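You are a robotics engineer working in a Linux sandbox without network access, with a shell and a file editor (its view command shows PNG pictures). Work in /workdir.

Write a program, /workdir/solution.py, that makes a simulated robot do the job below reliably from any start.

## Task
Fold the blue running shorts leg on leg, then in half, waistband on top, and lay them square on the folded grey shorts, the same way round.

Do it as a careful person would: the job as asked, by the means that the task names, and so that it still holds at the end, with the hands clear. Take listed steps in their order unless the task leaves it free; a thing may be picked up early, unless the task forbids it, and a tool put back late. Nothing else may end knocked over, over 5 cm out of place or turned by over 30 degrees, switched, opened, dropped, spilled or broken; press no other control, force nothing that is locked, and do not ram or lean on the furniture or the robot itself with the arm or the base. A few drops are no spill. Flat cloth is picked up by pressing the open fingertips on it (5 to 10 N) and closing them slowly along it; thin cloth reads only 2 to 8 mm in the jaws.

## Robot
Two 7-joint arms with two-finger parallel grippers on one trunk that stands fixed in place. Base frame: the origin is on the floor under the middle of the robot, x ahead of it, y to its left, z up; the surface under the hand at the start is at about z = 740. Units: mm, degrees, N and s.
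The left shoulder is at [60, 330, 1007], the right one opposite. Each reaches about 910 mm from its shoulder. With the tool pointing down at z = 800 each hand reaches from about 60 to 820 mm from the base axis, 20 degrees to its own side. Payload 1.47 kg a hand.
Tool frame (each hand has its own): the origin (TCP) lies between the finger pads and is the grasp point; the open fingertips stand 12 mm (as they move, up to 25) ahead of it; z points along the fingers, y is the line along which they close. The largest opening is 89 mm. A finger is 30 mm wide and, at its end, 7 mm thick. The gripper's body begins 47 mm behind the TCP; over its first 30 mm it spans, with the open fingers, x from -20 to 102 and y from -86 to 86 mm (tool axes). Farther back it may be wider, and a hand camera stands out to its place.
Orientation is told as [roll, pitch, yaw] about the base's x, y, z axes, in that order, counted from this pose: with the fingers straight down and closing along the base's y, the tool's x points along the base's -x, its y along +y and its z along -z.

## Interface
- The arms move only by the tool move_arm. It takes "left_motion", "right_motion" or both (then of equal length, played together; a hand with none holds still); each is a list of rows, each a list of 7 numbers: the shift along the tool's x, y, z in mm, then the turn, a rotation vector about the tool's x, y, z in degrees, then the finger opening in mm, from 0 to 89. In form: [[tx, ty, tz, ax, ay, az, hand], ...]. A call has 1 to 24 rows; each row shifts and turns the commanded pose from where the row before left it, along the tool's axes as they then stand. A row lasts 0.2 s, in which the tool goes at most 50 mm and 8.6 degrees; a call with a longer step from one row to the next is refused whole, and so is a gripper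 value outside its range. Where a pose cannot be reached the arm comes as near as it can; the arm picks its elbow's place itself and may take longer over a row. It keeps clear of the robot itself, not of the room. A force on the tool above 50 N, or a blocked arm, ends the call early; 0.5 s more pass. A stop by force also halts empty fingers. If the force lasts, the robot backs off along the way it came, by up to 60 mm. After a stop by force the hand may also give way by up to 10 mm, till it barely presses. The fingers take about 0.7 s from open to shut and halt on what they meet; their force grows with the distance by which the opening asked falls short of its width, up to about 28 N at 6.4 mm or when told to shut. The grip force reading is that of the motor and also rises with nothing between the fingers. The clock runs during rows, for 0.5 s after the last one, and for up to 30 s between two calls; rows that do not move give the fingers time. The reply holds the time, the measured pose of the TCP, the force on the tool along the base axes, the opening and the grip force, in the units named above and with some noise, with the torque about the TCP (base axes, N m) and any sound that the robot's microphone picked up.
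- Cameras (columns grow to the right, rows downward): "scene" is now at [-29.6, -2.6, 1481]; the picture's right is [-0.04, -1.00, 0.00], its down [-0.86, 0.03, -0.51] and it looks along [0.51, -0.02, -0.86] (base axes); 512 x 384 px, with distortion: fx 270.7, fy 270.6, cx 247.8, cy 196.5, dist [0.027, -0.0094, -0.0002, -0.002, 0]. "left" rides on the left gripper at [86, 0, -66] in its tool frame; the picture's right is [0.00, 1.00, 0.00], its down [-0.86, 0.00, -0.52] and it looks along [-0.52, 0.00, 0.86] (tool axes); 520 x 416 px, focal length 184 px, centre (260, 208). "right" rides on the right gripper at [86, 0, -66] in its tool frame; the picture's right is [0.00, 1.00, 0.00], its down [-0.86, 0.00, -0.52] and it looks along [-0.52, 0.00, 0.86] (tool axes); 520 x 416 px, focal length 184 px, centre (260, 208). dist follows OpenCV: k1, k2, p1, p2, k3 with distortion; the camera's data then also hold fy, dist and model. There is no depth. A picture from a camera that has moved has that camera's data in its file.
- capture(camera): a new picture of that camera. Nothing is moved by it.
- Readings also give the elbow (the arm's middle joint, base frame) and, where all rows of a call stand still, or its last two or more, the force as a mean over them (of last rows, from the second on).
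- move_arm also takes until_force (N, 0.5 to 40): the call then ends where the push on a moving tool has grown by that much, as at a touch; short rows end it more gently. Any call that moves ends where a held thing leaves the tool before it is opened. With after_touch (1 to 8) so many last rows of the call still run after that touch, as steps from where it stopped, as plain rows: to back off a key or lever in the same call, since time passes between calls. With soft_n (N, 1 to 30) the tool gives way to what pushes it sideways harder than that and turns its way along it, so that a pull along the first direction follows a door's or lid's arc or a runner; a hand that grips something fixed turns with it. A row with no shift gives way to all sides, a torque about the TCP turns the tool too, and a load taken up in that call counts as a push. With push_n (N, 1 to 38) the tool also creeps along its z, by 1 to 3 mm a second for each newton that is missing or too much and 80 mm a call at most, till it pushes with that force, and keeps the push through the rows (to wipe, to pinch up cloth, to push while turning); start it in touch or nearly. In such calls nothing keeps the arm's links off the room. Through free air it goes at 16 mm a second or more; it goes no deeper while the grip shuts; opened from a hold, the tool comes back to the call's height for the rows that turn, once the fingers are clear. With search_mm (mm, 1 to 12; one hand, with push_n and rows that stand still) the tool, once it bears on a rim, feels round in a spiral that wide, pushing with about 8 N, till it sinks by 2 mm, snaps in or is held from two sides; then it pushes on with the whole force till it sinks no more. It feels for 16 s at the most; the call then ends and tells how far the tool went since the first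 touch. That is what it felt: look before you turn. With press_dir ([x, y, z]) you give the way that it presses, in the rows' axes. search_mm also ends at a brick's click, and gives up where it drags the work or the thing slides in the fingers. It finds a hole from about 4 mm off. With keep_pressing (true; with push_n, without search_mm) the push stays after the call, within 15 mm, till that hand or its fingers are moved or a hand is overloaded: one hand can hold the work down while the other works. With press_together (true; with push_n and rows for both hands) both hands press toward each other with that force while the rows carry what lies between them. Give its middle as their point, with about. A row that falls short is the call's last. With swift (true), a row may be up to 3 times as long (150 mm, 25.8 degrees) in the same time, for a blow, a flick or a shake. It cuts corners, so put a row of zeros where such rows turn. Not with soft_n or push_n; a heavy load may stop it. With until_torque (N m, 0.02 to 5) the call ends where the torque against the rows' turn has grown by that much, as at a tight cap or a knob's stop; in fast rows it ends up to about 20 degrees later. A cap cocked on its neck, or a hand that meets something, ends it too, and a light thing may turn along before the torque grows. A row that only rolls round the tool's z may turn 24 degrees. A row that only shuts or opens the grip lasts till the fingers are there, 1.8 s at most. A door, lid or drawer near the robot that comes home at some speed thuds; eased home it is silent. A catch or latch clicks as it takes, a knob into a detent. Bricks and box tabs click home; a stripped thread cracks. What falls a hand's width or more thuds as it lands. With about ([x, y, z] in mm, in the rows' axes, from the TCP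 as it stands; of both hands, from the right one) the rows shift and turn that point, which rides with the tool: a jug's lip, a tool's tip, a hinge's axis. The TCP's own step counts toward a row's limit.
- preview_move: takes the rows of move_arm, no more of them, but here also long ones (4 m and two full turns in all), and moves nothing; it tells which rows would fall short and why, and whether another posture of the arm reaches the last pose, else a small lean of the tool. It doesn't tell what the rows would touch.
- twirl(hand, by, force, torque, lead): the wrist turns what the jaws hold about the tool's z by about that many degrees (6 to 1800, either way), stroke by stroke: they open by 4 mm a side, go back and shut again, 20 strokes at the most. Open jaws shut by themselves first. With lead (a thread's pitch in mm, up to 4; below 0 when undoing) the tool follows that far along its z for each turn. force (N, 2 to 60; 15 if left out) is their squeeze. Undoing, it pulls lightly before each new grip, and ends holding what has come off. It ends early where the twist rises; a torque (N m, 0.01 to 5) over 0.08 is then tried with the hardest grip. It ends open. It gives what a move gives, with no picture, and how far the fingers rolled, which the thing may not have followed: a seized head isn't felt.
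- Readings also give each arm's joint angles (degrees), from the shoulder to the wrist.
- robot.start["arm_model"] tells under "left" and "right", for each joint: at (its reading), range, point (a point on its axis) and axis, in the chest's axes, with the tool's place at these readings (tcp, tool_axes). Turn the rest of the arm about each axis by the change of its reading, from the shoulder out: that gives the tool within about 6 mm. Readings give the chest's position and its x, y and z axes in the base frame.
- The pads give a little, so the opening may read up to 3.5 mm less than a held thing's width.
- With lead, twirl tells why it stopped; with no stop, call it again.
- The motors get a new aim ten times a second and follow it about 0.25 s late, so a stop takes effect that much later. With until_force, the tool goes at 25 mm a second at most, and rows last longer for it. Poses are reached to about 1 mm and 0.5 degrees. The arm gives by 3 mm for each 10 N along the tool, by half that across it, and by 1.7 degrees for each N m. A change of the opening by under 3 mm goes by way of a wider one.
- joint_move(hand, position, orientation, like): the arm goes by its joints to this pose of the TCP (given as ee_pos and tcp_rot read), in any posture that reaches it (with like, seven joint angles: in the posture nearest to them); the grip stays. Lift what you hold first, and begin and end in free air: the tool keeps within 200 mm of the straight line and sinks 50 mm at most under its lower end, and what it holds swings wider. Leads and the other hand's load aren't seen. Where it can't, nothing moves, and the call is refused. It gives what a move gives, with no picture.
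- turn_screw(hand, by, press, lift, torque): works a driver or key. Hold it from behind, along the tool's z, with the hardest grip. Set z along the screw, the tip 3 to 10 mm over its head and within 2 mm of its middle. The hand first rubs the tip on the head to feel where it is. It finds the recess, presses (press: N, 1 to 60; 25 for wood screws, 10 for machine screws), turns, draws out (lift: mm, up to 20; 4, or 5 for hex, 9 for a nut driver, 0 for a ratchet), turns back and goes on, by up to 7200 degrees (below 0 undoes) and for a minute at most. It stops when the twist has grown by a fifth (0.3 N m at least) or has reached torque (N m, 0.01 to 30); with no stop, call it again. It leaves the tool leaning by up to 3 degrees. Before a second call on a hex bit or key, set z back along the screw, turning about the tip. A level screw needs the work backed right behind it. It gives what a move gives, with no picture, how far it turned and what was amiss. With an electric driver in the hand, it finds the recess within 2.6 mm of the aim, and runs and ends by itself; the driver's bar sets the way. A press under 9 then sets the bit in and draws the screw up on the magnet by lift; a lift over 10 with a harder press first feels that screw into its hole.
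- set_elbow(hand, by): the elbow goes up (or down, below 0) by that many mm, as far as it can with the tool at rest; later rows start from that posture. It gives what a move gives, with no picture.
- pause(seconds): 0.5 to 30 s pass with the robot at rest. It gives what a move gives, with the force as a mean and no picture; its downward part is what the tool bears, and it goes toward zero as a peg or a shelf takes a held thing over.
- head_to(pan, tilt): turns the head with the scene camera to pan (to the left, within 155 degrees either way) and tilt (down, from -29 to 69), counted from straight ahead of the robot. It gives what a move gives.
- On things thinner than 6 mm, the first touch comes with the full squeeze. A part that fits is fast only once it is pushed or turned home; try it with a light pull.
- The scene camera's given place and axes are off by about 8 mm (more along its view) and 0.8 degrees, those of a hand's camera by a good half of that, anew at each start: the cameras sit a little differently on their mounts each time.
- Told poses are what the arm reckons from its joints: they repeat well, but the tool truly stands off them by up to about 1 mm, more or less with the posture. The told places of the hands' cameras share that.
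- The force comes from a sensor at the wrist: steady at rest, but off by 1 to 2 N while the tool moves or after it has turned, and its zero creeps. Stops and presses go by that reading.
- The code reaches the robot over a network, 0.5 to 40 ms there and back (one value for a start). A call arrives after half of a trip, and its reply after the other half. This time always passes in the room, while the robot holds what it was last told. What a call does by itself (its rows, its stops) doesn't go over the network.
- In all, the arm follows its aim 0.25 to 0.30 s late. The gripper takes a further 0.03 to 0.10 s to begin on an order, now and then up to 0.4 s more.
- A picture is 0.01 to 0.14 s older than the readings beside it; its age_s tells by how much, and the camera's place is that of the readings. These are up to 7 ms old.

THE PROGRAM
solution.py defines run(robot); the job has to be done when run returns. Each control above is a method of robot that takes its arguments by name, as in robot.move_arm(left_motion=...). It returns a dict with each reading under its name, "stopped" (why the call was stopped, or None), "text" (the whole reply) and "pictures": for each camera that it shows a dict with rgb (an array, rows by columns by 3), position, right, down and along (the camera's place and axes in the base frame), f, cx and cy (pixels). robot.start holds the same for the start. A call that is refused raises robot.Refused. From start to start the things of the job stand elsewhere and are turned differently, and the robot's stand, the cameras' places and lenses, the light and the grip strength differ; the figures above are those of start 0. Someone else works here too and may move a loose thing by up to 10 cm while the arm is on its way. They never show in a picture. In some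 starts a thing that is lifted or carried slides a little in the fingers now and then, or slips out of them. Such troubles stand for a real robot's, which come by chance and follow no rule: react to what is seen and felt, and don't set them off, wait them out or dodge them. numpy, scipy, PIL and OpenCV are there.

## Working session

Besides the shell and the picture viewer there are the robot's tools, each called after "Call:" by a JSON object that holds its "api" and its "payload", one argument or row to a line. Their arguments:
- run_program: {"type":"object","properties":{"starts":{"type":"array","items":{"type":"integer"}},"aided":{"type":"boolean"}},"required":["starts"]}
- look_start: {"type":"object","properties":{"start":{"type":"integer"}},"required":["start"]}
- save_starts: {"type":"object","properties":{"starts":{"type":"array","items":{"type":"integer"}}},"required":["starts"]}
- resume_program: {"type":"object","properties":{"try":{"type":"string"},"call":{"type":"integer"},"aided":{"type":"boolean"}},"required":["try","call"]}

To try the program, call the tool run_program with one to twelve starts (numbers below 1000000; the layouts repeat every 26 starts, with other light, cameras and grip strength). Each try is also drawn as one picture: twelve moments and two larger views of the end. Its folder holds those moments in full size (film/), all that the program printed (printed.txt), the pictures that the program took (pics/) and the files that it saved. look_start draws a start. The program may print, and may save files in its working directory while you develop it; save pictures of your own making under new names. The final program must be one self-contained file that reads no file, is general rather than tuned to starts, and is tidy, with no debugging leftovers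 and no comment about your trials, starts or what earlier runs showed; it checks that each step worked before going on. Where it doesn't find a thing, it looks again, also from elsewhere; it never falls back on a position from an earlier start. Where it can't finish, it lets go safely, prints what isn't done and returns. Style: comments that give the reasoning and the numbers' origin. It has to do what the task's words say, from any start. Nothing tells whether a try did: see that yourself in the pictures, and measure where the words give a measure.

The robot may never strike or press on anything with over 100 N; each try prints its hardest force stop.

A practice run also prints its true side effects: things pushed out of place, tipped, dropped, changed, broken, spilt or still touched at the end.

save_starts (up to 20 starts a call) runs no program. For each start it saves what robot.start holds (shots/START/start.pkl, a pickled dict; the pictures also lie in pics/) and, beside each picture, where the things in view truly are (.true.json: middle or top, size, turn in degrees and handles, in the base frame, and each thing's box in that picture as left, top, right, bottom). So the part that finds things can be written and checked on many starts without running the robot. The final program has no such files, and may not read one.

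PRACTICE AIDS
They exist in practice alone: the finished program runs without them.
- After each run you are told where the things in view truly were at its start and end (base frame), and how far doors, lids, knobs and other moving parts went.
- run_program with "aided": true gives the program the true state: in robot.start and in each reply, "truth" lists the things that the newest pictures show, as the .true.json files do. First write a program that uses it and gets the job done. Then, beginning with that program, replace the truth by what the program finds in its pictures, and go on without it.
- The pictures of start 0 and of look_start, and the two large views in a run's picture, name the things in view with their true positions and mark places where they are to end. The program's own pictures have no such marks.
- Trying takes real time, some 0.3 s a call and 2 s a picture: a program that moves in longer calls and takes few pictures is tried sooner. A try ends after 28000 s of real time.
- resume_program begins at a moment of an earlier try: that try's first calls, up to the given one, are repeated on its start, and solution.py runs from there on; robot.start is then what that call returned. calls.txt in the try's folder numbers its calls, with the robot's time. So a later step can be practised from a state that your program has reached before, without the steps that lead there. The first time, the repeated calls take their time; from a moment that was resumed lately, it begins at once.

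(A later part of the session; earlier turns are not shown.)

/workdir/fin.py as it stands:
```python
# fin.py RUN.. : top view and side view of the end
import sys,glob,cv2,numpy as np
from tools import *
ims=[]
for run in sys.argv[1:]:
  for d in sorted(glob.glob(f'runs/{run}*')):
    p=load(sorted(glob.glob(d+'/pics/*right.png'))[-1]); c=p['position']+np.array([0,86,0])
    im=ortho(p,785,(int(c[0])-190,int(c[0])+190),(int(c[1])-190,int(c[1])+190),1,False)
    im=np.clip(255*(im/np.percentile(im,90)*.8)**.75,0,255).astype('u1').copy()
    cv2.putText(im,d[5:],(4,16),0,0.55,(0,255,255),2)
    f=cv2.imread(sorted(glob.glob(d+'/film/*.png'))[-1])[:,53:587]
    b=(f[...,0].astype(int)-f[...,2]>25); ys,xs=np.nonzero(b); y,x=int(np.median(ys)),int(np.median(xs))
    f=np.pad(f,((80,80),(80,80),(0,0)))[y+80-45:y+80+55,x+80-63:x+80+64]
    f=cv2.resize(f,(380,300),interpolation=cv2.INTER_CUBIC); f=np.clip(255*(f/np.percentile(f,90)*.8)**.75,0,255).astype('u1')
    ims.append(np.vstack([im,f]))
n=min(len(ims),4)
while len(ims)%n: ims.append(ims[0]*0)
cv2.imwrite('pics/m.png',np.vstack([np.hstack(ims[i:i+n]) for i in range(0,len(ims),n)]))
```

View /workdir/pics/m.png

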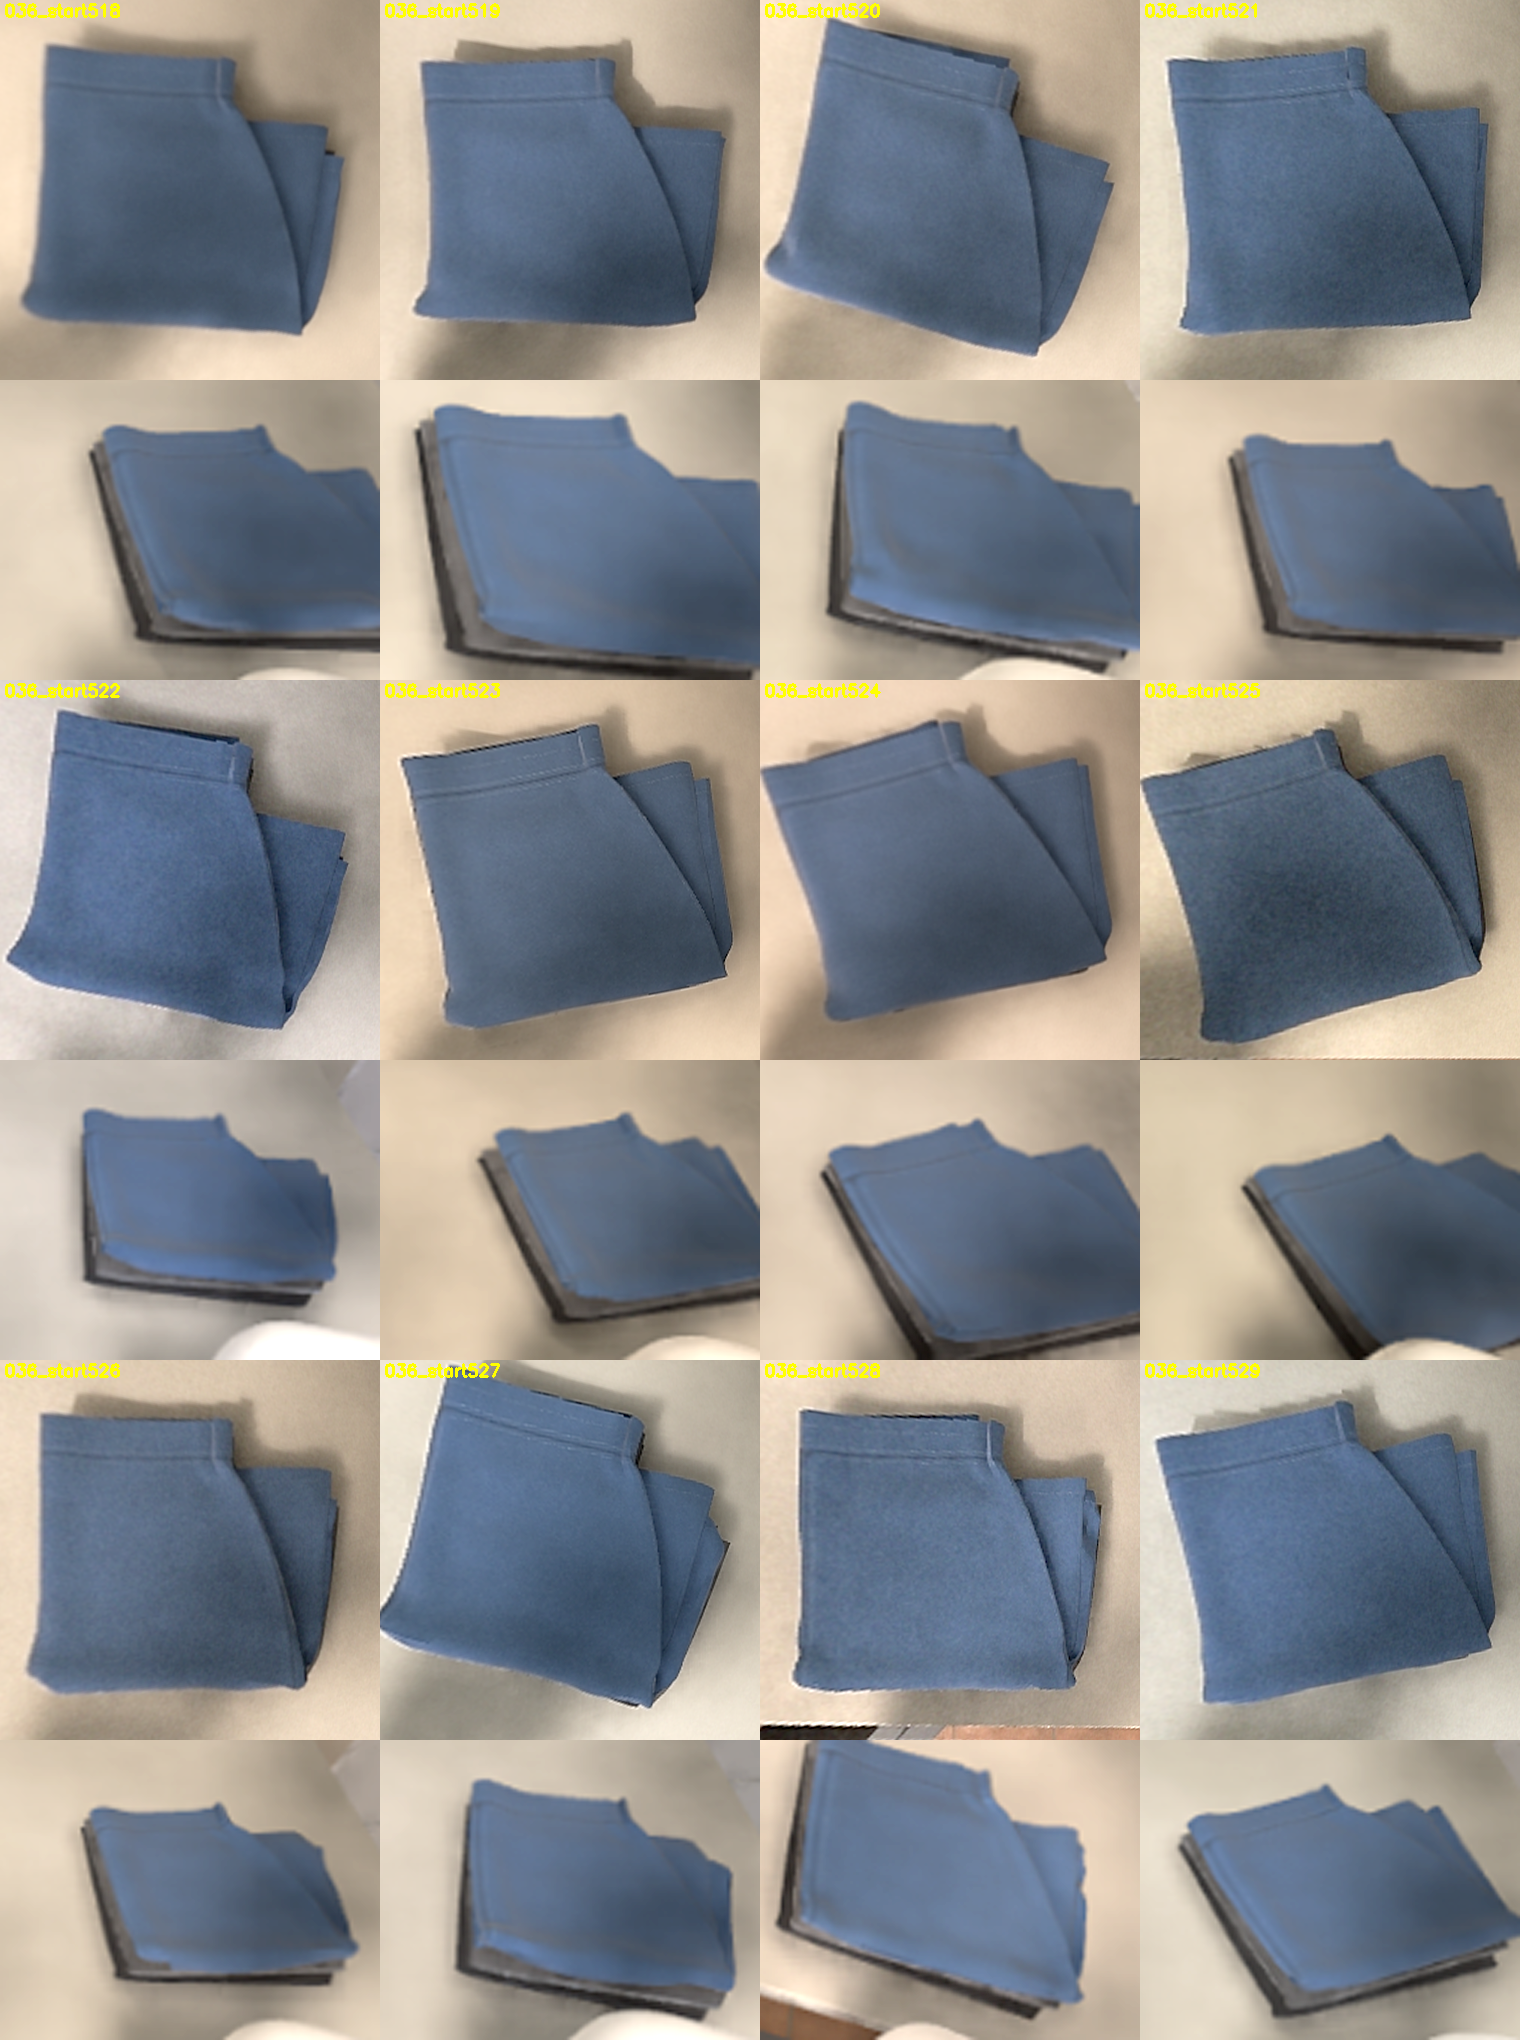

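```bash
cd /workdir && cat legs.py meas.py ear.py; TRUE=1 python3 meas.py 035; python3 legs.py 036
```

```text
# legs.py RUN.. : the shorts leg on leg, from above
import sys,glob,cv2
from meas import *
ims=[]
for run in sys.argv[1:]:
  for d in sorted(glob.glob(f'runs/{run}*')):
    f=[f for f in sorted(glob.glob(d+'/pics/*right.png')) if load(f)['position'][2]>1150 and int(f.split('/')[-1][:3])>20][0]
    v=view(f); P=Parcel(v,Frame(v.place[:2]+(0,86),2),TABLE+10)
    g=np.stack(np.meshgrid(np.arange(20,-520,-1.5),np.arange(20,-340,-1.5),indexing='ij'),-1)
    u,w=v.pixels(np.dstack([P.frame.world(g),np.full(g.shape[:2],750)]))
    im=cv2.remap(v.picture['rgb'],u,w,cv2.INTER_CUBIC)[...,::-1]
    im=np.clip(255*(im/np.percentile(im,70)*.7)**.8,0,255).astype('u1').copy()
    cv2.putText(im,d[5:],(4,12),0,0.45,(0,255,255),1); ims.append(im)
n=min(len(ims),6)
while len(ims)%n: ims.append(ims[0]*0)
cv2.imwrite('pics/l.png',np.vstack([np.hstack(ims[i:i+n]) for i in range(0,len(ims),n)]))
# meas.py RUN.. : the last top view's outline against the grey pair's true pose (per layout)
import sys,glob,json,re,ast,numpy as np
from tools import load
note=lambda *a:None
exec(open('dev/src_v3/a_base.py').read()); exec(open('dev/src_v3/b_eyes.py').read())
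np.set_printoptions(precision=0,suppress=True,linewidth=200)
G={}
for f in sorted(glob.glob('shots/*/pics/*.true.json')):
    n=int(f.split('/')[1].replace('start',''))%26
    T=json.load(open(f)); T=T if isinstance(T,list) else T.get('things',T)
    for t in T:
        if 'grey' in t['name']: G[n]=(t['centre'],t['yaw']+90)
for f in sorted(glob.glob('runs/*/log.txt')):
    n=int(f.split('start')[1].split('/')[0])%26
    g=[l.strip() for l in open(f) if l.strip().startswith('G ')]
    if g and n not in G: G[n]=(ast.literal_eval(g[0][2:g[0].index(']')+1]),float(g[0].split()[-1]))
class R:
    def capture(s,camera): return {'pictures':{camera:s.p}}
class H:
    def opening(s,h): return 89
    def pose(s,h):
        p=s.p; cam=np.array([p['right'],p['down'],p['along']])
        loc=np.array([[0,1,0],[-0.857,0,-0.515],[-0.515,0,0.857]])
        ax=cam.T@loc
        return p['position']-ax@[86,0,-66],ax
GREY=np.float32([(136,151),(-131,155),(-140,-121),(-104,-142),(48,-154),(66,-135),(68,-60),(92,-44),(134,-42)])
def view(f):
    r,h=R(),H(); e=Eyes(r,h); r.p=h.p=load(f); return e.look('right')
import os,pickle
def seen_pile(d):
    c='dev/cache_'+d.split('/')[1]
    if os.path.exists(c): return Frame(*pickle.load(open(c,'rb')))
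    true=Frame(*G[int(d.split('start')[1])%26])
    for f in sorted(glob.glob(d+'/pics/*right.png'))[:-1]:
        p=load(f)
        if np.linalg.norm(p['position'][:2]-true.origin)<200 and p['position'][2]>1150 and int(f.split('/')[-1][:3])>20:
            pile=find_pile(view(f),true)
            if pile: pickle.dump((pile.origin,pile.angle),open(c,'wb')); return pile
if __name__=='__main__':
  for run in sys.argv[1:]:
    A=[]
    print(run,'          near right far left|dL  dW |wbL wbR hem|nearL nearR|leftF leftN hip|poly hull area')
    for d in sorted(glob.glob(f'runs/{run}*')):
        n=int(d.split('start')[1]); pile=Frame(*G[n%26]) if os.environ.get("TRUE") else seen_pile(d); v=view(sorted(glob.glob(d+'/pics/*right.png'))[-1])
        if pile is None: print(d,'no pile'); continue
        P=Parcel(v,pile,PILE_TOP+15)
        if not P.found: print(d,'not found'); continue
        rim=pile.local(P.frame.world(P.rim)); s,t=rim.T
        off=np.r_[rim.min(0)-FOLDED.min(0),rim.max(0)-FOLDED.max(0)]
        low=Parcel(v,pile,PILE_TOP+6); lo=pile.local(low.frame.world(low.rim))
        dist=lambda poly:max(-cv2.pointPolygonTest(poly,tuple(map(float,p)),True) for p in np.r_[rim[t>-75],lo[lo[:,1]<=-75]])
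        mx=lambda a:a.max() if len(a) else np.nan
        A.append(np.r_[off,off[2:]-off[:2], mx(s[t>110])-136,mx(s[(t>-35)&(t<0)])-134,mx(lo[lo[:,1]<-90,0])-66,
            -mx(-s[t>100])+131,-mx(-s[t<-80])+140, mx(t[s>100])-151,mx(t[s<-80])-155,-mx(-t[s>105])+42,dist(GREY),dist(cv2.convexHull(GREY)),P.area/1000])
        if len(sys.argv)<=3: print('%-7s %2d '%(d[-6:],n%26),' '.join('%4.0f'%x for x in A[-1]),G[n%26][0][:2],round(G[n%26][1]))
    print('mean       ',' '.join('%4.0f'%x for x in np.nanmean(A,0))); print('sd         ',' '.join('%4.0f'%x for x in np.nanstd(A,0)))
import sys
from meas import *
A=[];PL=[];PN=[]
for run in sys.argv[1:]:
  for d in sorted(glob.glob(f'runs/{run}*')):
    n=int(d.split('start')[1]); pile=Frame(*G[n%26]); v=view(sorted(glob.glob(d+'/pics/*right.png'))[-1])
    P=Parcel(v,pile,PILE_TOP+15); s,t=pile.local(P.frame.world(P.rim)).T
    L=np.array([t[np.abs(s-x)<6].max() for x in np.linspace(s.min()+12,s.max()-14,14)])
    N=np.array([s[np.abs(t-x)<6].min() for x in np.linspace(t.max()-16,-110,14)])
    ear=t[s<-60].max()-np.median(L); wb=t[s>60].max()-np.median(L); en=np.median(N)-s.min()
    A.append((ear,wb,en)); PL.append(L-np.median(L)); PN.append(N-np.median(N))
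    if max(A[-1])>11: print(d[5:],n%26,np.array(A[-1]),PL[-1])
A=np.array(A); print(len(A),'ear left, waistband left, near: mean',A.mean(0),'sd',A.std(0),'max',A.max(0)); print(np.mean(PL,0),np.mean(PN,0))
035           near right far left|dL  dW |wbL wbR hem|nearL nearR|leftF leftN hip|poly hull area
art506  12     2    2    2    7    0    5   -2    4    6   -5    6    9    7    8   13   13   74 [554.0, -519.0] -3
art507  13   -10    8   -6   11    4    3   -6   -8    6  -15  -10   -3   11   -0   15   15   74 [434.0, -533.0] -2
art508  14     6   -2    2   -9   -4   -7    2    4    8   -3    6   -5   -9   -0   13   13   72 [495.0, -484.0] 5
art509  15     6    8    2    3   -4   -5   -4    4   16   -3    6    3    3    6   16   11   72 [444, -581] -6
art510  16     4    8   10   11    6    3    0   12   12    1    6   13   11    6   13   13   74 [496, -515] -8
art511  17    -0   10    0    1    0   -9    0    0   16   -9    4   -3    1   -0   16   10   71 [417, -522] 8
art512  18     2    4   -2   -3   -4   -7   -2   -4   18   -7    4   -3   -3   -2   18   14   72 [472.0, -523.0] 19
art513  19     4    6    2    3   -2   -3    0    4   24   -5    6    3    3    6   24   12   74 [518.0, -612.0] 6
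art514  20     8   10    0    7   -8   -3    0    0   20   -1   10   -1    7   -2   20   12   72 [470.0, -526.0] 7
art515  21     0   18   -4   -1   -4  -19   -4   -4   18   -9    4    3   -3    6   18   10   71 [409.0, -404.0] 0
art516  22    -2    6   -6   -1   -4   -7   -8   -4   14  -11    2   -3   -1    4   14   10   71 [501.0, -519.0] 14
art517  23     8   -0    4    1   -4    1    4    2   10    7    8   -3    1   -8    9    9   72 [403, -515] -1
mean           2    6    0    3   -2   -4   -2    1   14   -5    4    1    2    2   16   12   72
sd             5    5    4    6    4    6    3    5    5    6    5    5    6    5    4    2    1
```

View /workdir/pics/l.png

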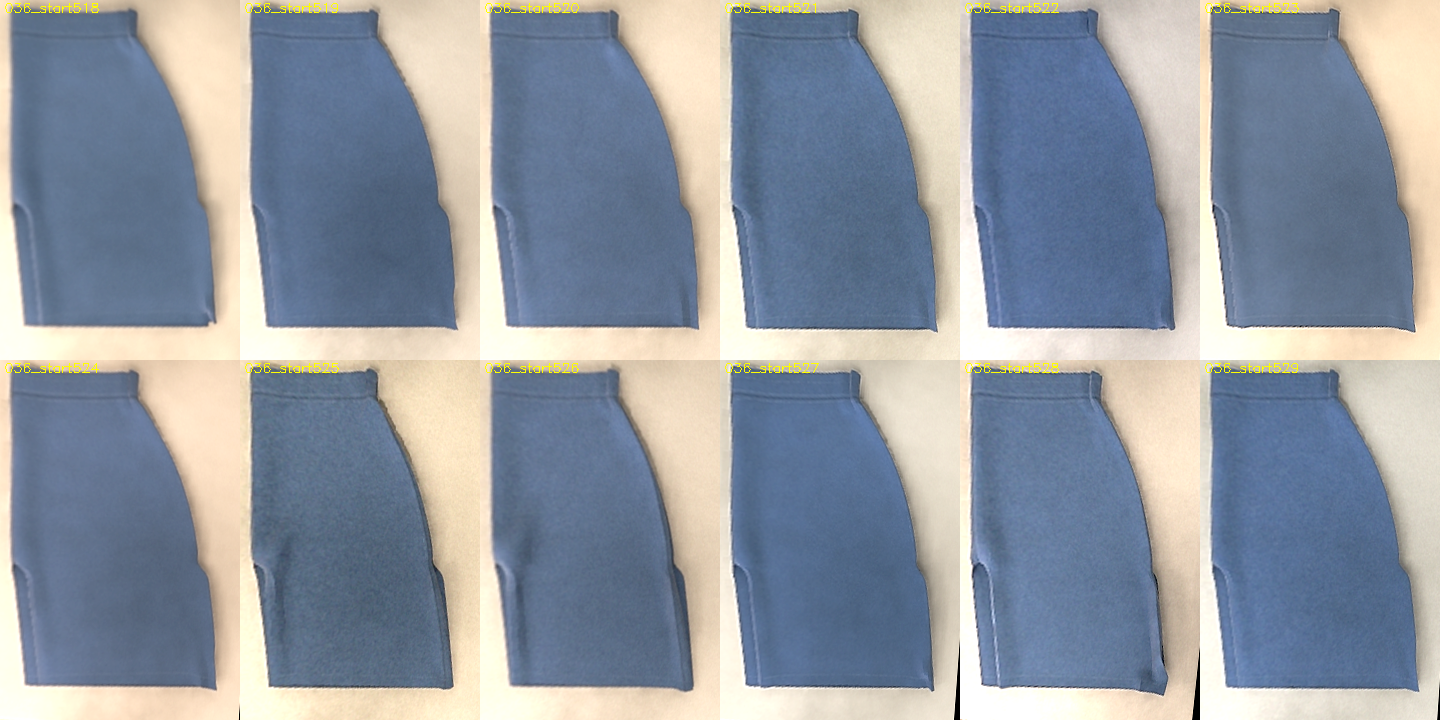

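```bash
cd /workdir && ls runs/036_start527 runs/036_start527/film runs/036_start527/pics | head -80; tail -32 runs/036_start527/calls.txt | cut -c1-200
```

```text
runs/036_start527:
calls.txt
film
film.png
pics
printed.txt
solution.py

runs/036_start527/film:
00_0s.png
01_10s.png
02_24s.png
03_36s.png
04_50s.png
05_65s.png
06_76s.png
07_89s.png
08_104s.png
09_111s.png
10_126s.png
11_140s.png

runs/036_start527/pics:
000_left.json
000_left.png
000_right.json
000_right.png
000_scene.json
000_scene.png
005_left.json
005_left.png
006_right.json
006_right.png
007_scene.json
007_scene.png
012_right.json
012_right.png
022_left.json
022_left.png
030_right.json
030_right.png
031_left.json
031_left.png
044_right.json
044_right.png
049_scene.json
049_scene.png
051_right.json
051_right.png
054_right.json
054_right.png
075_scene.json
075_scene.png
089_right.json
089_right.png
39 70.6 s capture
40 72.7 s joint_move
41 72.8 s capture
42 75.8 s joint_move
43 75.9 s capture
44 78.4 s joint_move
45 79.4 s move_arm
46 82.2 s joint_move
47 84.0 s move_arm
48 85.2 s move_arm
49 86.2 s move_arm
50 88.9 s move_arm
51 90.1 s move_arm
52 91.0 s move_arm
53 93.7 s move_arm
54 98.0 s move_arm
55 102.8 s move_arm
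56 104.2 s move_arm
57 106.6 s move_arm
58 110.5 s move_arm
59 110.5 s capture
60 114.5 s move_arm
61 117.7 s move_arm
62 123.7 s move_arm
63 126.4 s move_arm
64 130.2 s move_arm
65 133.7 s joint_move
66 134.5 s move_arm
67 135.8 s joint_move
68 137.7 s move_arm
69 139.6 s joint_move
70 139.6 s capture
```

View /workdir/runs/036_start527/film.png

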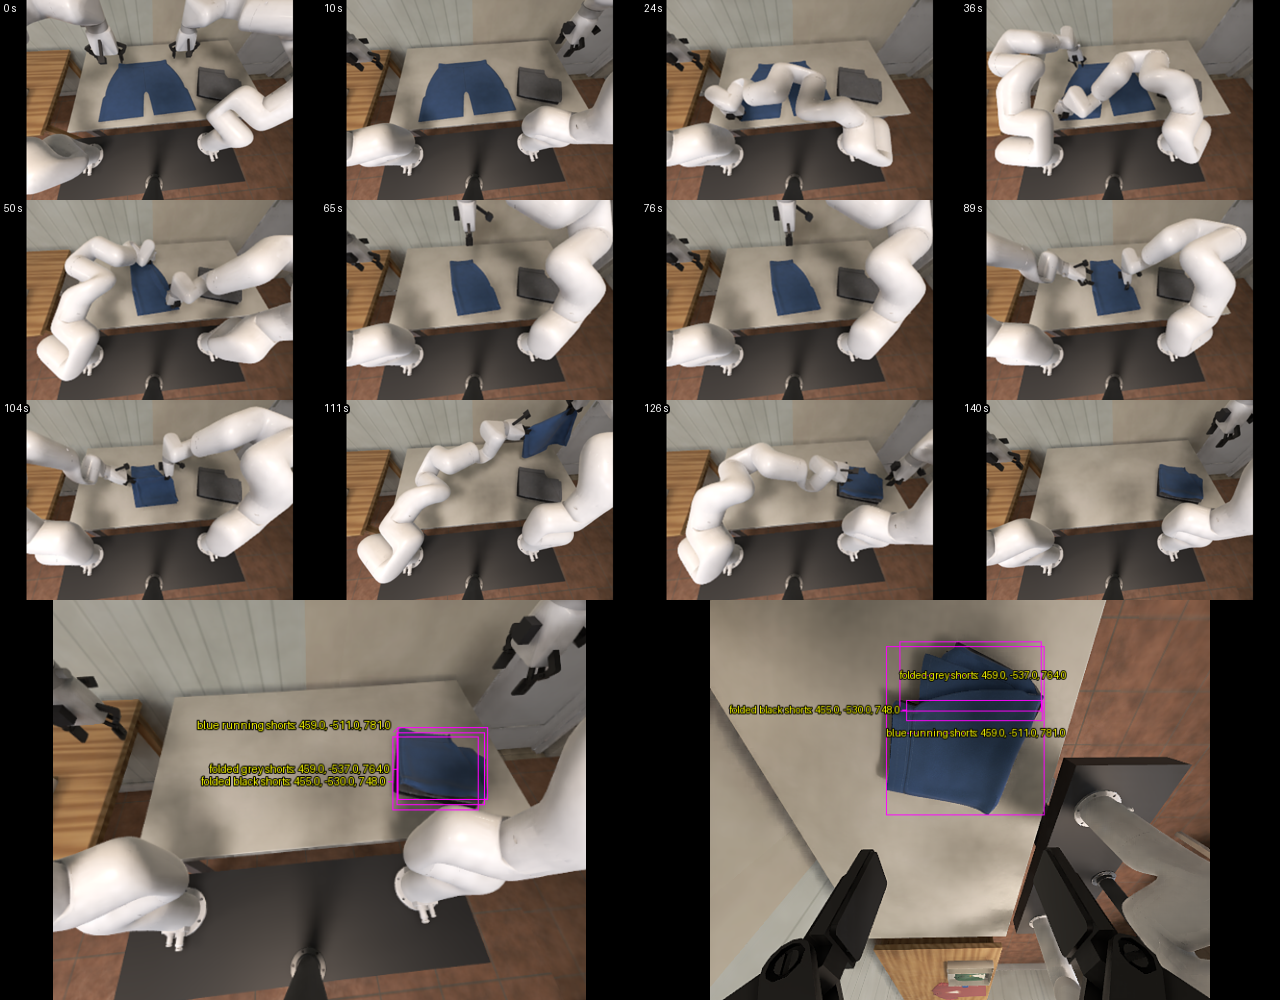

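```bash
cd /workdir && cat build.sh final.sh ends.py; ls src dev; grep -n "note(\|peek" src/c_job.py | cut -c1-170
```

```text
#!/bin/bash
# build.sh 'python statements that override constants'
cd /workdir
( cat src/a_base.py src/b_eyes.py src/c_job.py dev/model.py src/z_dev.py; echo "PEEK=True"; echo "$1" ) > solution.py
python3 -c "import ast;ast.parse(open('solution.py').read())"
#!/bin/bash
# final.sh: the clean program, without note() and peek() lines
cd /workdir
cat src/a_base.py src/b_eyes.py src/c_job.py | grep -v -E '^\s*(note|peek)\(' > solution.py
python3 -c "import ast;ast.parse(open('solution.py').read())"
python3 -m pyflakes solution.py 2>/dev/null
grep -n -E 'note\(|peek\(|truth' solution.py
wc -l solution.py
# ends.py RUN.. : true corners at the end in the grey pair's frame (aided runs)
import re,sys,glob,numpy as np,ast
exec(open('src/a_base.py').read())
np.set_printoptions(precision=0,suppress=True,linewidth=200)
for run in sys.argv[1:]:
  A=[]
  for d in sorted(glob.glob(f'runs/{run}*')):
    L=open(d+'/log.txt').read().split('\n')
    k=[i for i,l in enumerate(L) if l.startswith('## result')]
    if not k or d[-3:] in ('262','265'): continue
    g=[l.strip() for l in L if l.strip().startswith('G ')][-1]; G=Frame(ast.literal_eval(g[2:g.index(']')+1]),float(g.split()[-1]))
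    l=[l for l in L[:k[0]] if l.strip().startswith('T ')][-1]
    C=np.array(eval(l.strip()[2:l.strip().index(']]')+2])+[eval(l.split('neck')[1])]); q=G.local(C)
    r=[float(x) for x in re.findall(r'-?[\d.]+',L[k[0]][9:])]
    A.append(np.r_[q.ravel(),int(l.split('top')[1].split()[0])-772,r[:4],r[6]*10,r[8]*10])
    if len(sys.argv)==2: print(d[5:].replace('start',''),A[-1])
  print(run,'      hemU      hemL      wL        wU       neck    top   off  angle*10 skew*10'); print('mean',np.mean(A,0)); print('sd  ',np.std(A,0))
dev:
avg.py
c_job_v1.py
cache_029_start276
cache_029_start279
cache_029_start284
cache_029_start286
cache_029_start288
cache_029_start291
cache_029_start293
cache_029_start294
cache_029_start298
cache_029_start305
cache_029_start314
cache_029_start340
cache_030_start274
cache_031_start390
cache_031_start391
cache_031_start392
cache_031_start393
cache_031_start394
cache_031_start395
cache_031_start396
cache_031_start397
cache_031_start398
cache_031_start399
cache_031_start400
cache_031_start401
cache_032_start402
cache_032_start403
cache_032_start404
cache_032_start405
cache_032_start406
cache_032_start407
cache_032_start408
cache_032_start409
cache_032_start410
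cache_032_start411
cache_032_start412
cache_032_start427
cache_033_start413
cache_033_start414
cache_033_start415
cache_033_start420
cache_033_start421
cache_033_start424
cache_033_start426
cache_033_start430
cache_033_start433
cache_033_start434
cache_033_start437
cache_033_start453
cache_034_start418
cache_034_start435
cache_034_start446
cache_034_start447
cache_034_start450
cache_034_start456
cache_034_start459
cache_034_start463
cache_034_start476
cache_034_start479
common.py
e1.py
e2.py
e3.py
e4.py
e5.py
edit.py
exp1.py
exp2.py
exp3.py
exp4.py
exp5.py
exp6.py
exp7.py
exp8.py
final_031.py
final_035.py
inject.py
kin.py
lib.py
model.py
pilepics.pkl
piles.py
pv.py
slants.py
src_v2
src_v3

src:
a_base.py
b_eyes.py
c_job.py
z_dev.py
206:            note("corner", hand, near, corner)
235:        peek("right")
258:            note("corners", hem, waist)
287:        note("parcel", parcel.frame.origin, parcel.frame.angle, parcel.length, parcel.width, waist)
356:        note("lay", slant, [next((aside for aside in range(0, 150, 3) if in_reach(grips(*point, slant, aside))), None) for point in LAY_WAY])
380:        peek("left", "right")
418:            note("result", off, short, parcel.frame.angle - pile.angle)
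```

```bash
cd /workdir && ./build.sh 'PEEK=False; LOUD=(); LEFT_IN=28' && tail -3 solution.py
```

```text
    _run(_proxy)
PEEK=True
PEEK=False; LOUD=(); LEFT_IN=28
```

Call:
{"api": "run_program", "payload": {
  "starts": [507,514,519,523,525,527,520,522],
  "aided": true
}}

```text
start 507: the program ran to its end; ended at 122 s after 70 calls; force stops 0; side effects: none; picture: runs/037_start507/film.png
truly, at the start (base frame, mm): blue running shorts middle [503.0, 10.0, 743.0], its own corners (two of the hem, then the upper outer ends) [[254.0, 319.0, 746.0], [276.0, -315.0, 746.0], [751.0, -180.0, 747.0], [737.0, 212.0, 751.0]], the middle of its top edge [745.0, 18.0, 742.0], 100% lying open; folded grey shorts middle [434.0, -533.0, 764.0], turned -92.0 degrees; folded black shorts middle [428.0, -527.0, 748.0], turned -95.0 degrees
truly, at the end (base frame, mm): blue running shorts middle [417.0, -513.0, 782.0], its own corners (two of the hem, then the upper outer ends) [[480.0, -668.0, 773.0], [502.0, -673.0, 771.0], [572.0, -569.0, 774.0], [565.0, -569.0, 790.0]], the middle of its top edge [569.0, -382.0, 790.0], 31% lying open; folded grey shorts middle [434.0, -533.0, 764.0], turned -92.0 degrees; folded black shorts middle [428.0, -527.0, 748.0], turned -95.0 degrees

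start 514: the program ran to its end; ended at 137 s after 70 calls; force stops 0; side effects: none; picture: runs/037_start514/film.png
truly, at the start (base frame, mm): blue running shorts middle [503.0, 10.0, 743.0], its own corners (two of the hem, then the upper outer ends) [[254.0, 319.0, 746.0], [276.0, -315.0, 746.0], [751.0, -180.0, 747.0], [737.0, 212.0, 751.0]], the middle of its top edge [745.0, 18.0, 742.0], 100% lying open
truly, at the end (base frame, mm): blue running shorts middle [452.0, -511.0, 781.0], its own corners (two of the hem, then the upper outer ends) [[544.0, -679.0, 770.0], [550.0, -669.0, 784.0], [610.0, -540.0, 775.0], [607.0, -545.0, 787.0]], the middle of its top edge [584.0, -360.0, 792.0], 31% lying open; folded grey shorts middle [470.0, -526.0, 764.0], turned -83.0 degrees; folded black shorts middle [464.0, -522.0, 748.0], turned -86.0 degrees

start 519: the program ran to its end; ended at 140 s after 79 calls; force stops 0; side effects: none; picture: runs/037_start519/film.png
truly, at the start (base frame, mm): blue running shorts middle [503.0, 10.0, 743.0], its own corners (two of the hem, then the upper outer ends) [[254.0, 319.0, 746.0], [276.0, -315.0, 746.0], [751.0, -180.0, 747.0], [737.0, 212.0, 751.0]], the middle of its top edge [745.0, 18.0, 742.0], 100% lying open
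truly, at the end (base frame, mm): blue running shorts middle [433.0, -469.0, 781.0], its own corners (two of the hem, then the upper outer ends) [[510.0, -617.0, 773.0], [528.0, -619.0, 781.0], [583.0, -519.0, 775.0], [581.0, -525.0, 787.0]], the middle of its top edge [579.0, -338.0, 791.0], 30% lying open; folded grey shorts middle [449.0, -485.0, 764.0], turned -89.0 degrees; folded black shorts middle [443.0, -480.0, 748.0], turned -91.0 degrees

start 523: the program ran to its end; ended at 130 s after 70 calls; force stops 0; side effects: none; picture: runs/037_start523/film.png
truly, at the start (base frame, mm): blue running shorts middle [503.0, 10.0, 743.0], its own corners (two of the hem, then the upper outer ends) [[254.0, 319.0, 746.0], [276.0, -315.0, 746.0], [751.0, -180.0, 747.0], [737.0, 212.0, 751.0]], the middle of its top edge [745.0, 18.0, 742.0], 100% lying open; folded grey shorts middle [484.0, -513.0, 764.0], turned -77.0 degrees; folded black shorts middle [477.0, -509.0, 748.0], turned -80.0 degrees
truly, at the end (base frame, mm): blue running shorts middle [469.0, -497.0, 782.0], its own corners (two of the hem, then the upper outer ends) [[578.0, -646.0, 770.0], [593.0, -632.0, 780.0], [627.0, -506.0, 775.0], [622.0, -524.0, 783.0]], the middle of its top edge [582.0, -341.0, 794.0], 31% lying open; folded grey shorts middle [484.0, -513.0, 764.0], turned -77.0 degrees; folded black shorts middle [477.0, -509.0, 748.0], turned -80.0 degrees

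start 525: the program ran to its end; ended at 137 s after 70 calls; force stops 0; side effects: none; picture: runs/037_start525/film.png
truly, at the start (base frame, mm): blue running shorts middle [503.0, -40.0, 743.0], its own corners (two of the hem, then the upper outer ends) [[254.0, 269.0, 746.0], [276.0, -365.0, 746.0], [751.0, -230.0, 747.0], [737.0, 162.0, 751.0]], the middle of its top edge [745.0, -32.0, 742.0], 100% lying open
truly, at the end (base frame, mm): blue running shorts middle [403.0, -553.0, 781.0], its own corners (two of the hem, then the upper outer ends) [[514.0, -705.0, 773.0], [541.0, -672.0, 776.0], [561.0, -561.0, 774.0], [562.0, -568.0, 785.0]], the middle of its top edge [509.0, -388.0, 792.0], 32% lying open; folded grey shorts middle [425.0, -569.0, 764.0], turned -75.0 degrees; folded black shorts middle [418.0, -565.0, 748.0], turned -77.0 degrees

start 527: the program ran to its end; ended at 155 s after 80 calls; force stops 0; side effects: none; picture: runs/037_start527/film.png
truly, at the start (base frame, mm): blue running shorts middle [503.0, 10.0, 743.0], its own corners (two of the hem, then the upper outer ends) [[254.0, 319.0, 746.0], [276.0, -315.0, 746.0], [751.0, -180.0, 747.0], [737.0, 212.0, 751.0]], the middle of its top edge [745.0, 18.0, 742.0], 100% lying open; folded grey shorts middle [459.0, -537.0, 764.0], turned -106.0 degrees; folded black shorts middle [455.0, -530.0, 748.0], turned -109.0 degrees
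truly, at the end (base frame, mm): blue running shorts middle [461.0, -512.0, 781.0], its own corners (two of the hem, then the upper outer ends) [[472.0, -706.0, 771.0], [506.0, -691.0, 770.0], [601.0, -594.0, 774.0], [584.0, -603.0, 782.0]], the middle of its top edge [631.0, -423.0, 793.0], 32% lying open; folded grey shorts middle [459.0, -537.0, 764.0], turned -106.0 degrees; folded black shorts middle [455.0, -530.0, 748.0], turned -109.0 degrees

start 520: the program ran to its end; ended at 137 s after 70 calls; force stops 0; side effects: none; picture: runs/037_start520/film.png
truly, at the start (base frame, mm): blue running shorts middle [503.0, 10.0, 743.0], its own corners (two of the hem, then the upper outer ends) [[254.0, 319.0, 746.0], [276.0, -315.0, 746.0], [751.0, -180.0, 747.0], [737.0, 212.0, 751.0]], the middle of its top edge [745.0, 18.0, 742.0], 100% lying open; folded grey shorts middle [441.0, -531.0, 764.0], turned -106.0 degrees; folded black shorts middle [437.0, -524.0, 748.0], turned -108.0 degrees
truly, at the end (base frame, mm): blue running shorts middle [433.0, -508.0, 781.0], its own corners (two of the hem, then the upper outer ends) [[451.0, -689.0, 775.0], [475.0, -690.0, 780.0], [578.0, -587.0, 775.0], [564.0, -598.0, 784.0]], the middle of its top edge [610.0, -416.0, 793.0], 32% lying open; folded grey shorts middle [441.0, -531.0, 764.0], turned -106.0 degrees; folded black shorts middle [437.0, -524.0, 748.0], turned -108.0 degrees

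start 522: the program ran to its end; ended at 132 s after 70 calls; force stops 0; side effects: none; picture: runs/037_start522/film.png
truly, at the start (base frame, mm): blue running shorts middle [503.0, 10.0, 743.0], its own corners (two of the hem, then the upper outer ends) [[254.0, 319.0, 746.0], [276.0, -315.0, 746.0], [751.0, -180.0, 747.0], [737.0, 212.0, 751.0]], the middle of its top edge [745.0, 18.0, 742.0], 100% lying open; folded grey shorts middle [557.0, -519.0, 764.0], turned -102.0 degrees; folded black shorts middle [553.0, -512.0, 748.0], turned -105.0 degrees
truly, at the end (base frame, mm): blue running shorts middle [546.0, -496.0, 782.0], its own corners (two of the hem, then the upper outer ends) [[551.0, -681.0, 766.0], [591.0, -675.0, 775.0], [689.0, -574.0, 775.0], [683.0, -579.0, 787.0]], the middle of its top edge [722.0, -397.0, 791.0], 32% lying open; folded grey shorts middle [557.0, -519.0, 764.0], turned -102.0 degrees; folded black shorts middle [553.0, -512.0, 748.0], turned -105.0 degrees
```

```bash
cd /workdir && ./final.sh; TRUE=1 python3 meas.py 037; python3 ear.py 037; python3 ends.py 037; python3 fin.py 037
```

```text
1028 solution.py
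037           near right far left|dL  dW |wbL wbR hem|nearL nearR|leftF leftN hip|poly hull area
art507  13   -12    6   -8   -5    4  -11   -8   -6    2  -21  -10   -1   -5    2   20   20   74 [434.0, -533.0] -2
art514  20     4   -2    0   -3   -4   -1    0    2    0   -5    4    1   -9    6    9    9   72 [470.0, -526.0] 7
art519  25    -2   10   -2   -7    0  -17   -2    0   16  -11    8   -3  -11   -2   16    9   71 [449.0, -485.0] 1
art520   0    -0   10    6   11    6    1   -2    8   12   -9    6   15   -5   12   15   15   74 [441.0, -531.0] -16
art522   2    -2   -6    2   -3    4    3    2    4    2   -5   -2    1   -5    2    9    9   74 [557, -519] -12
art523   3     6    4    2   -3   -4   -7    2    4   18    1   10    1   -3   -2   18   15   72 [484.0, -513.0] 13
art525   5    -2    4   -4   -1   -2   -5   -6   -2   20  -11    2    3   -5    8   20   10   73 [425.0, -569.0] 15
art527   7    14   -0   16    9    2    9    6   18   26    5   16   13   -3    8   26   18   74 [459.0, -537.0] -16
mean           1    3    2   -0    1   -3   -1    4   12   -7    4    4   -6    4   16   13   73
sd             7    5    7    6    4    8    4    7    9    7    7    6    3    5    6    4    1
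037_start520 0 [-2. 14.  4.] [-2. -4. -4. -6. -4. -4. -0.  0.  2.  6.  8. 10. 12. 14.]
037_start527 7 [ 1. 13.  2.] [ 1. -1. -3. -5. -3. -3. -3. -1.  3.  5.  7.  9. 11. 13.]
8 ear left, waistband left, near: mean [2. 8. 4.] sd [2. 4. 1.] max [ 5. 14.  6.]
[ 0.  1. -1. -2. -3. -3. -2. -1.  0.  2.  4.  5.  7.  8.] [ 1. -2. -3. -2. -1.  0.  0.  1.  1.  1. -1. -1. -0.  1.]Traceback (most recent call last):
  File "/workdir/ends.py", line 15, in <module>
    A.append(np.r_[q.ravel(),int(l.split('top')[1].split()[0])-772,r[:4],r[6]*10,r[8]*10])
                                                                                 ~^^^
IndexError: list index out of range
```

View /workdir/pics/m.png

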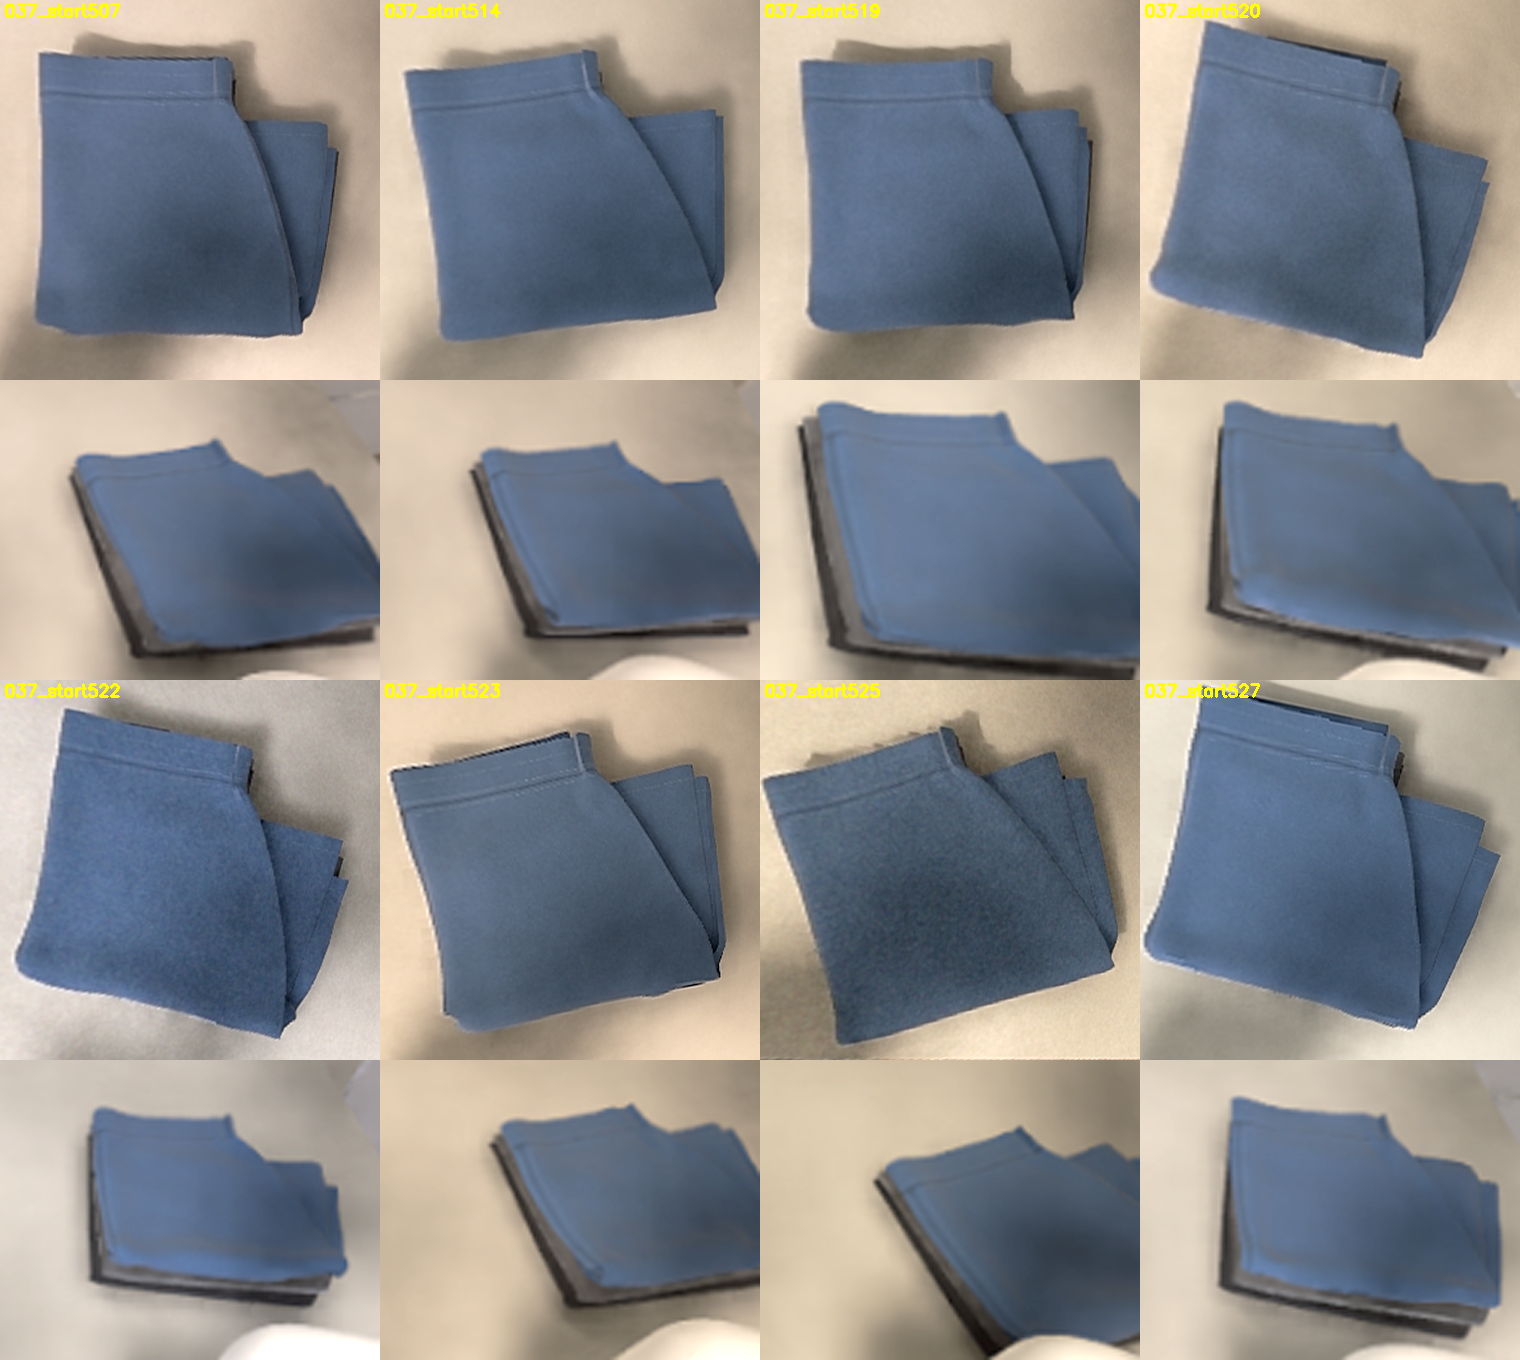

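```bash
cd /workdir && grep -h -E "^## (result|lay|parcel)" runs/037_start5{07,19,20,27}/log.txt | cut -c1-200; cat src/z_dev.py | head -70
```

```text
## parcel [748.1 121.9] 4.5 480.41 299.98 188.42
## parcel [748.3 122.2] 4.41 479.99 300.6 187.85
## lay 5 [0, 0, 0, 0, 0, 0, 0]
## result [-8.  8.  0.  1.] [ 0. -5.] 3.29
## parcel [745.  116.5] 3.32 482.9 298.16 188.78
## parcel [745.3 116. ] 3.19 482.45 298.51 188.73
## lay 0 [0, 0, 0, 0, 0, 0, 0]
## result [-2.  8.  0. -7.] [-2.  1.] 1.64
## parcel [749.9 124.7] 3.57 476.65 305.05 186.52
## parcel [750.1 124.7] 3.34 475.71 307.0 186.66
## lay 18 [0, 0, 0, 0, 0, 0, 0]
## result [-2.  4.  4.  5.] [ -0. -11.] 4.91
## parcel [751.1 116.6] 3.2 486.95 305.53 188.37
## parcel [751.1 116.6] 3.27 487.36 305.07 188.43
## lay 23 [0, 0, 0, 0, 0, 0, 0]
## result [ 8. -2. 12.  9.] [ -8. -15.] 5.02
## result [ 8. -2. 12.  9.] [ -4. -15.] 4.83

# ================= development wrapper
import time as _time
np.set_printoptions(precision=1, suppress=True, linewidth=200)
_log = open('log.txt', 'w')
def note(*a):
    a=[round(float(x),2) if isinstance(x,(float,np.floating)) else x for x in a]
    print('##', *a, file=_log, flush=True)
    if a[0] in LOUD: print(*a)
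LOUD=('result',)
def peek(*cams):
    if PEEK:
        for c in cams: _proxy.capture(camera=c)
class _Proxy:
    def __init__(s, r):
        s.r = r; s.n = 0; s.Refused = r.Refused; s.start = dict(r.start); s.truth=s.grey=None
        if 'left_ee_pos' not in s.start: s.start.update(r.pause(seconds=0.5))
        s.start.setdefault('arm_model', MODEL['arm_model'])
        if s.start['arm_model'] is MODEL['arm_model']: s.start.update({k:MODEL[k] for k in ('chest axes','chest position')})
    def __getattr__(s, name):
        def call(**kw):
            s.n += 1; t = _time.time()
            try: L = getattr(s.r, name)(**kw)
            except s.r.Refused as e:
                print(s.n, name, 'REFUSED', e, file=_log, flush=True); raise
            hs = [h for h in HANDS if h + '_motion' in kw or kw.get('hand') == h]
            out = [s.n, name, kw.get('camera', ''), *[f'{k}={v}' for k, v in kw.items() if k in ('until_force', 'push_n')], '%.0fs' % (_time.time() - t)]
            if 'left_ee_pos' in L and name != 'preview_move':
                out += ['t', L['time_s']] + [f"{h[0]} {[round(v) for v in L[h+'_ee_pos']]} {[round(v) for v in L[h+'_tcp_rot']]} F{L[h+'_ft_force']} o{L[h+'_opening']} q{[round(v) for v in L[h+'_joint angles']]}" for h in hs]
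            ex = [l for l in L['text'].split('\n') if not l.startswith(('time_s', 'left_', 'right_', 'chest', 'head', 'left joints', 'right joints'))]
            if name != 'capture': out += [x[:260] for x in ex]
            for T in L.get('truth') or []:
                if 'blue' in T['name']:
                    x = f"T {T['own_corners']} top {T['top_z']} neck {T.get('neck')}".replace('.0', '')
                    if x != s.truth: out.append('\n      ' + x)
                    s.truth = x
                if 'grey' in T['name']:
                    x = f"G {T['centre']} {T['yaw']+90}".replace('.0', '')
                    if x != s.grey: out.append('\n      ' + x)
                    s.grey = x
            print(*out, file=_log, flush=True)
            return L
        return call
_run = run
def run(robot):
    global _proxy
    _proxy = _Proxy(robot)
    _run(_proxy)
```

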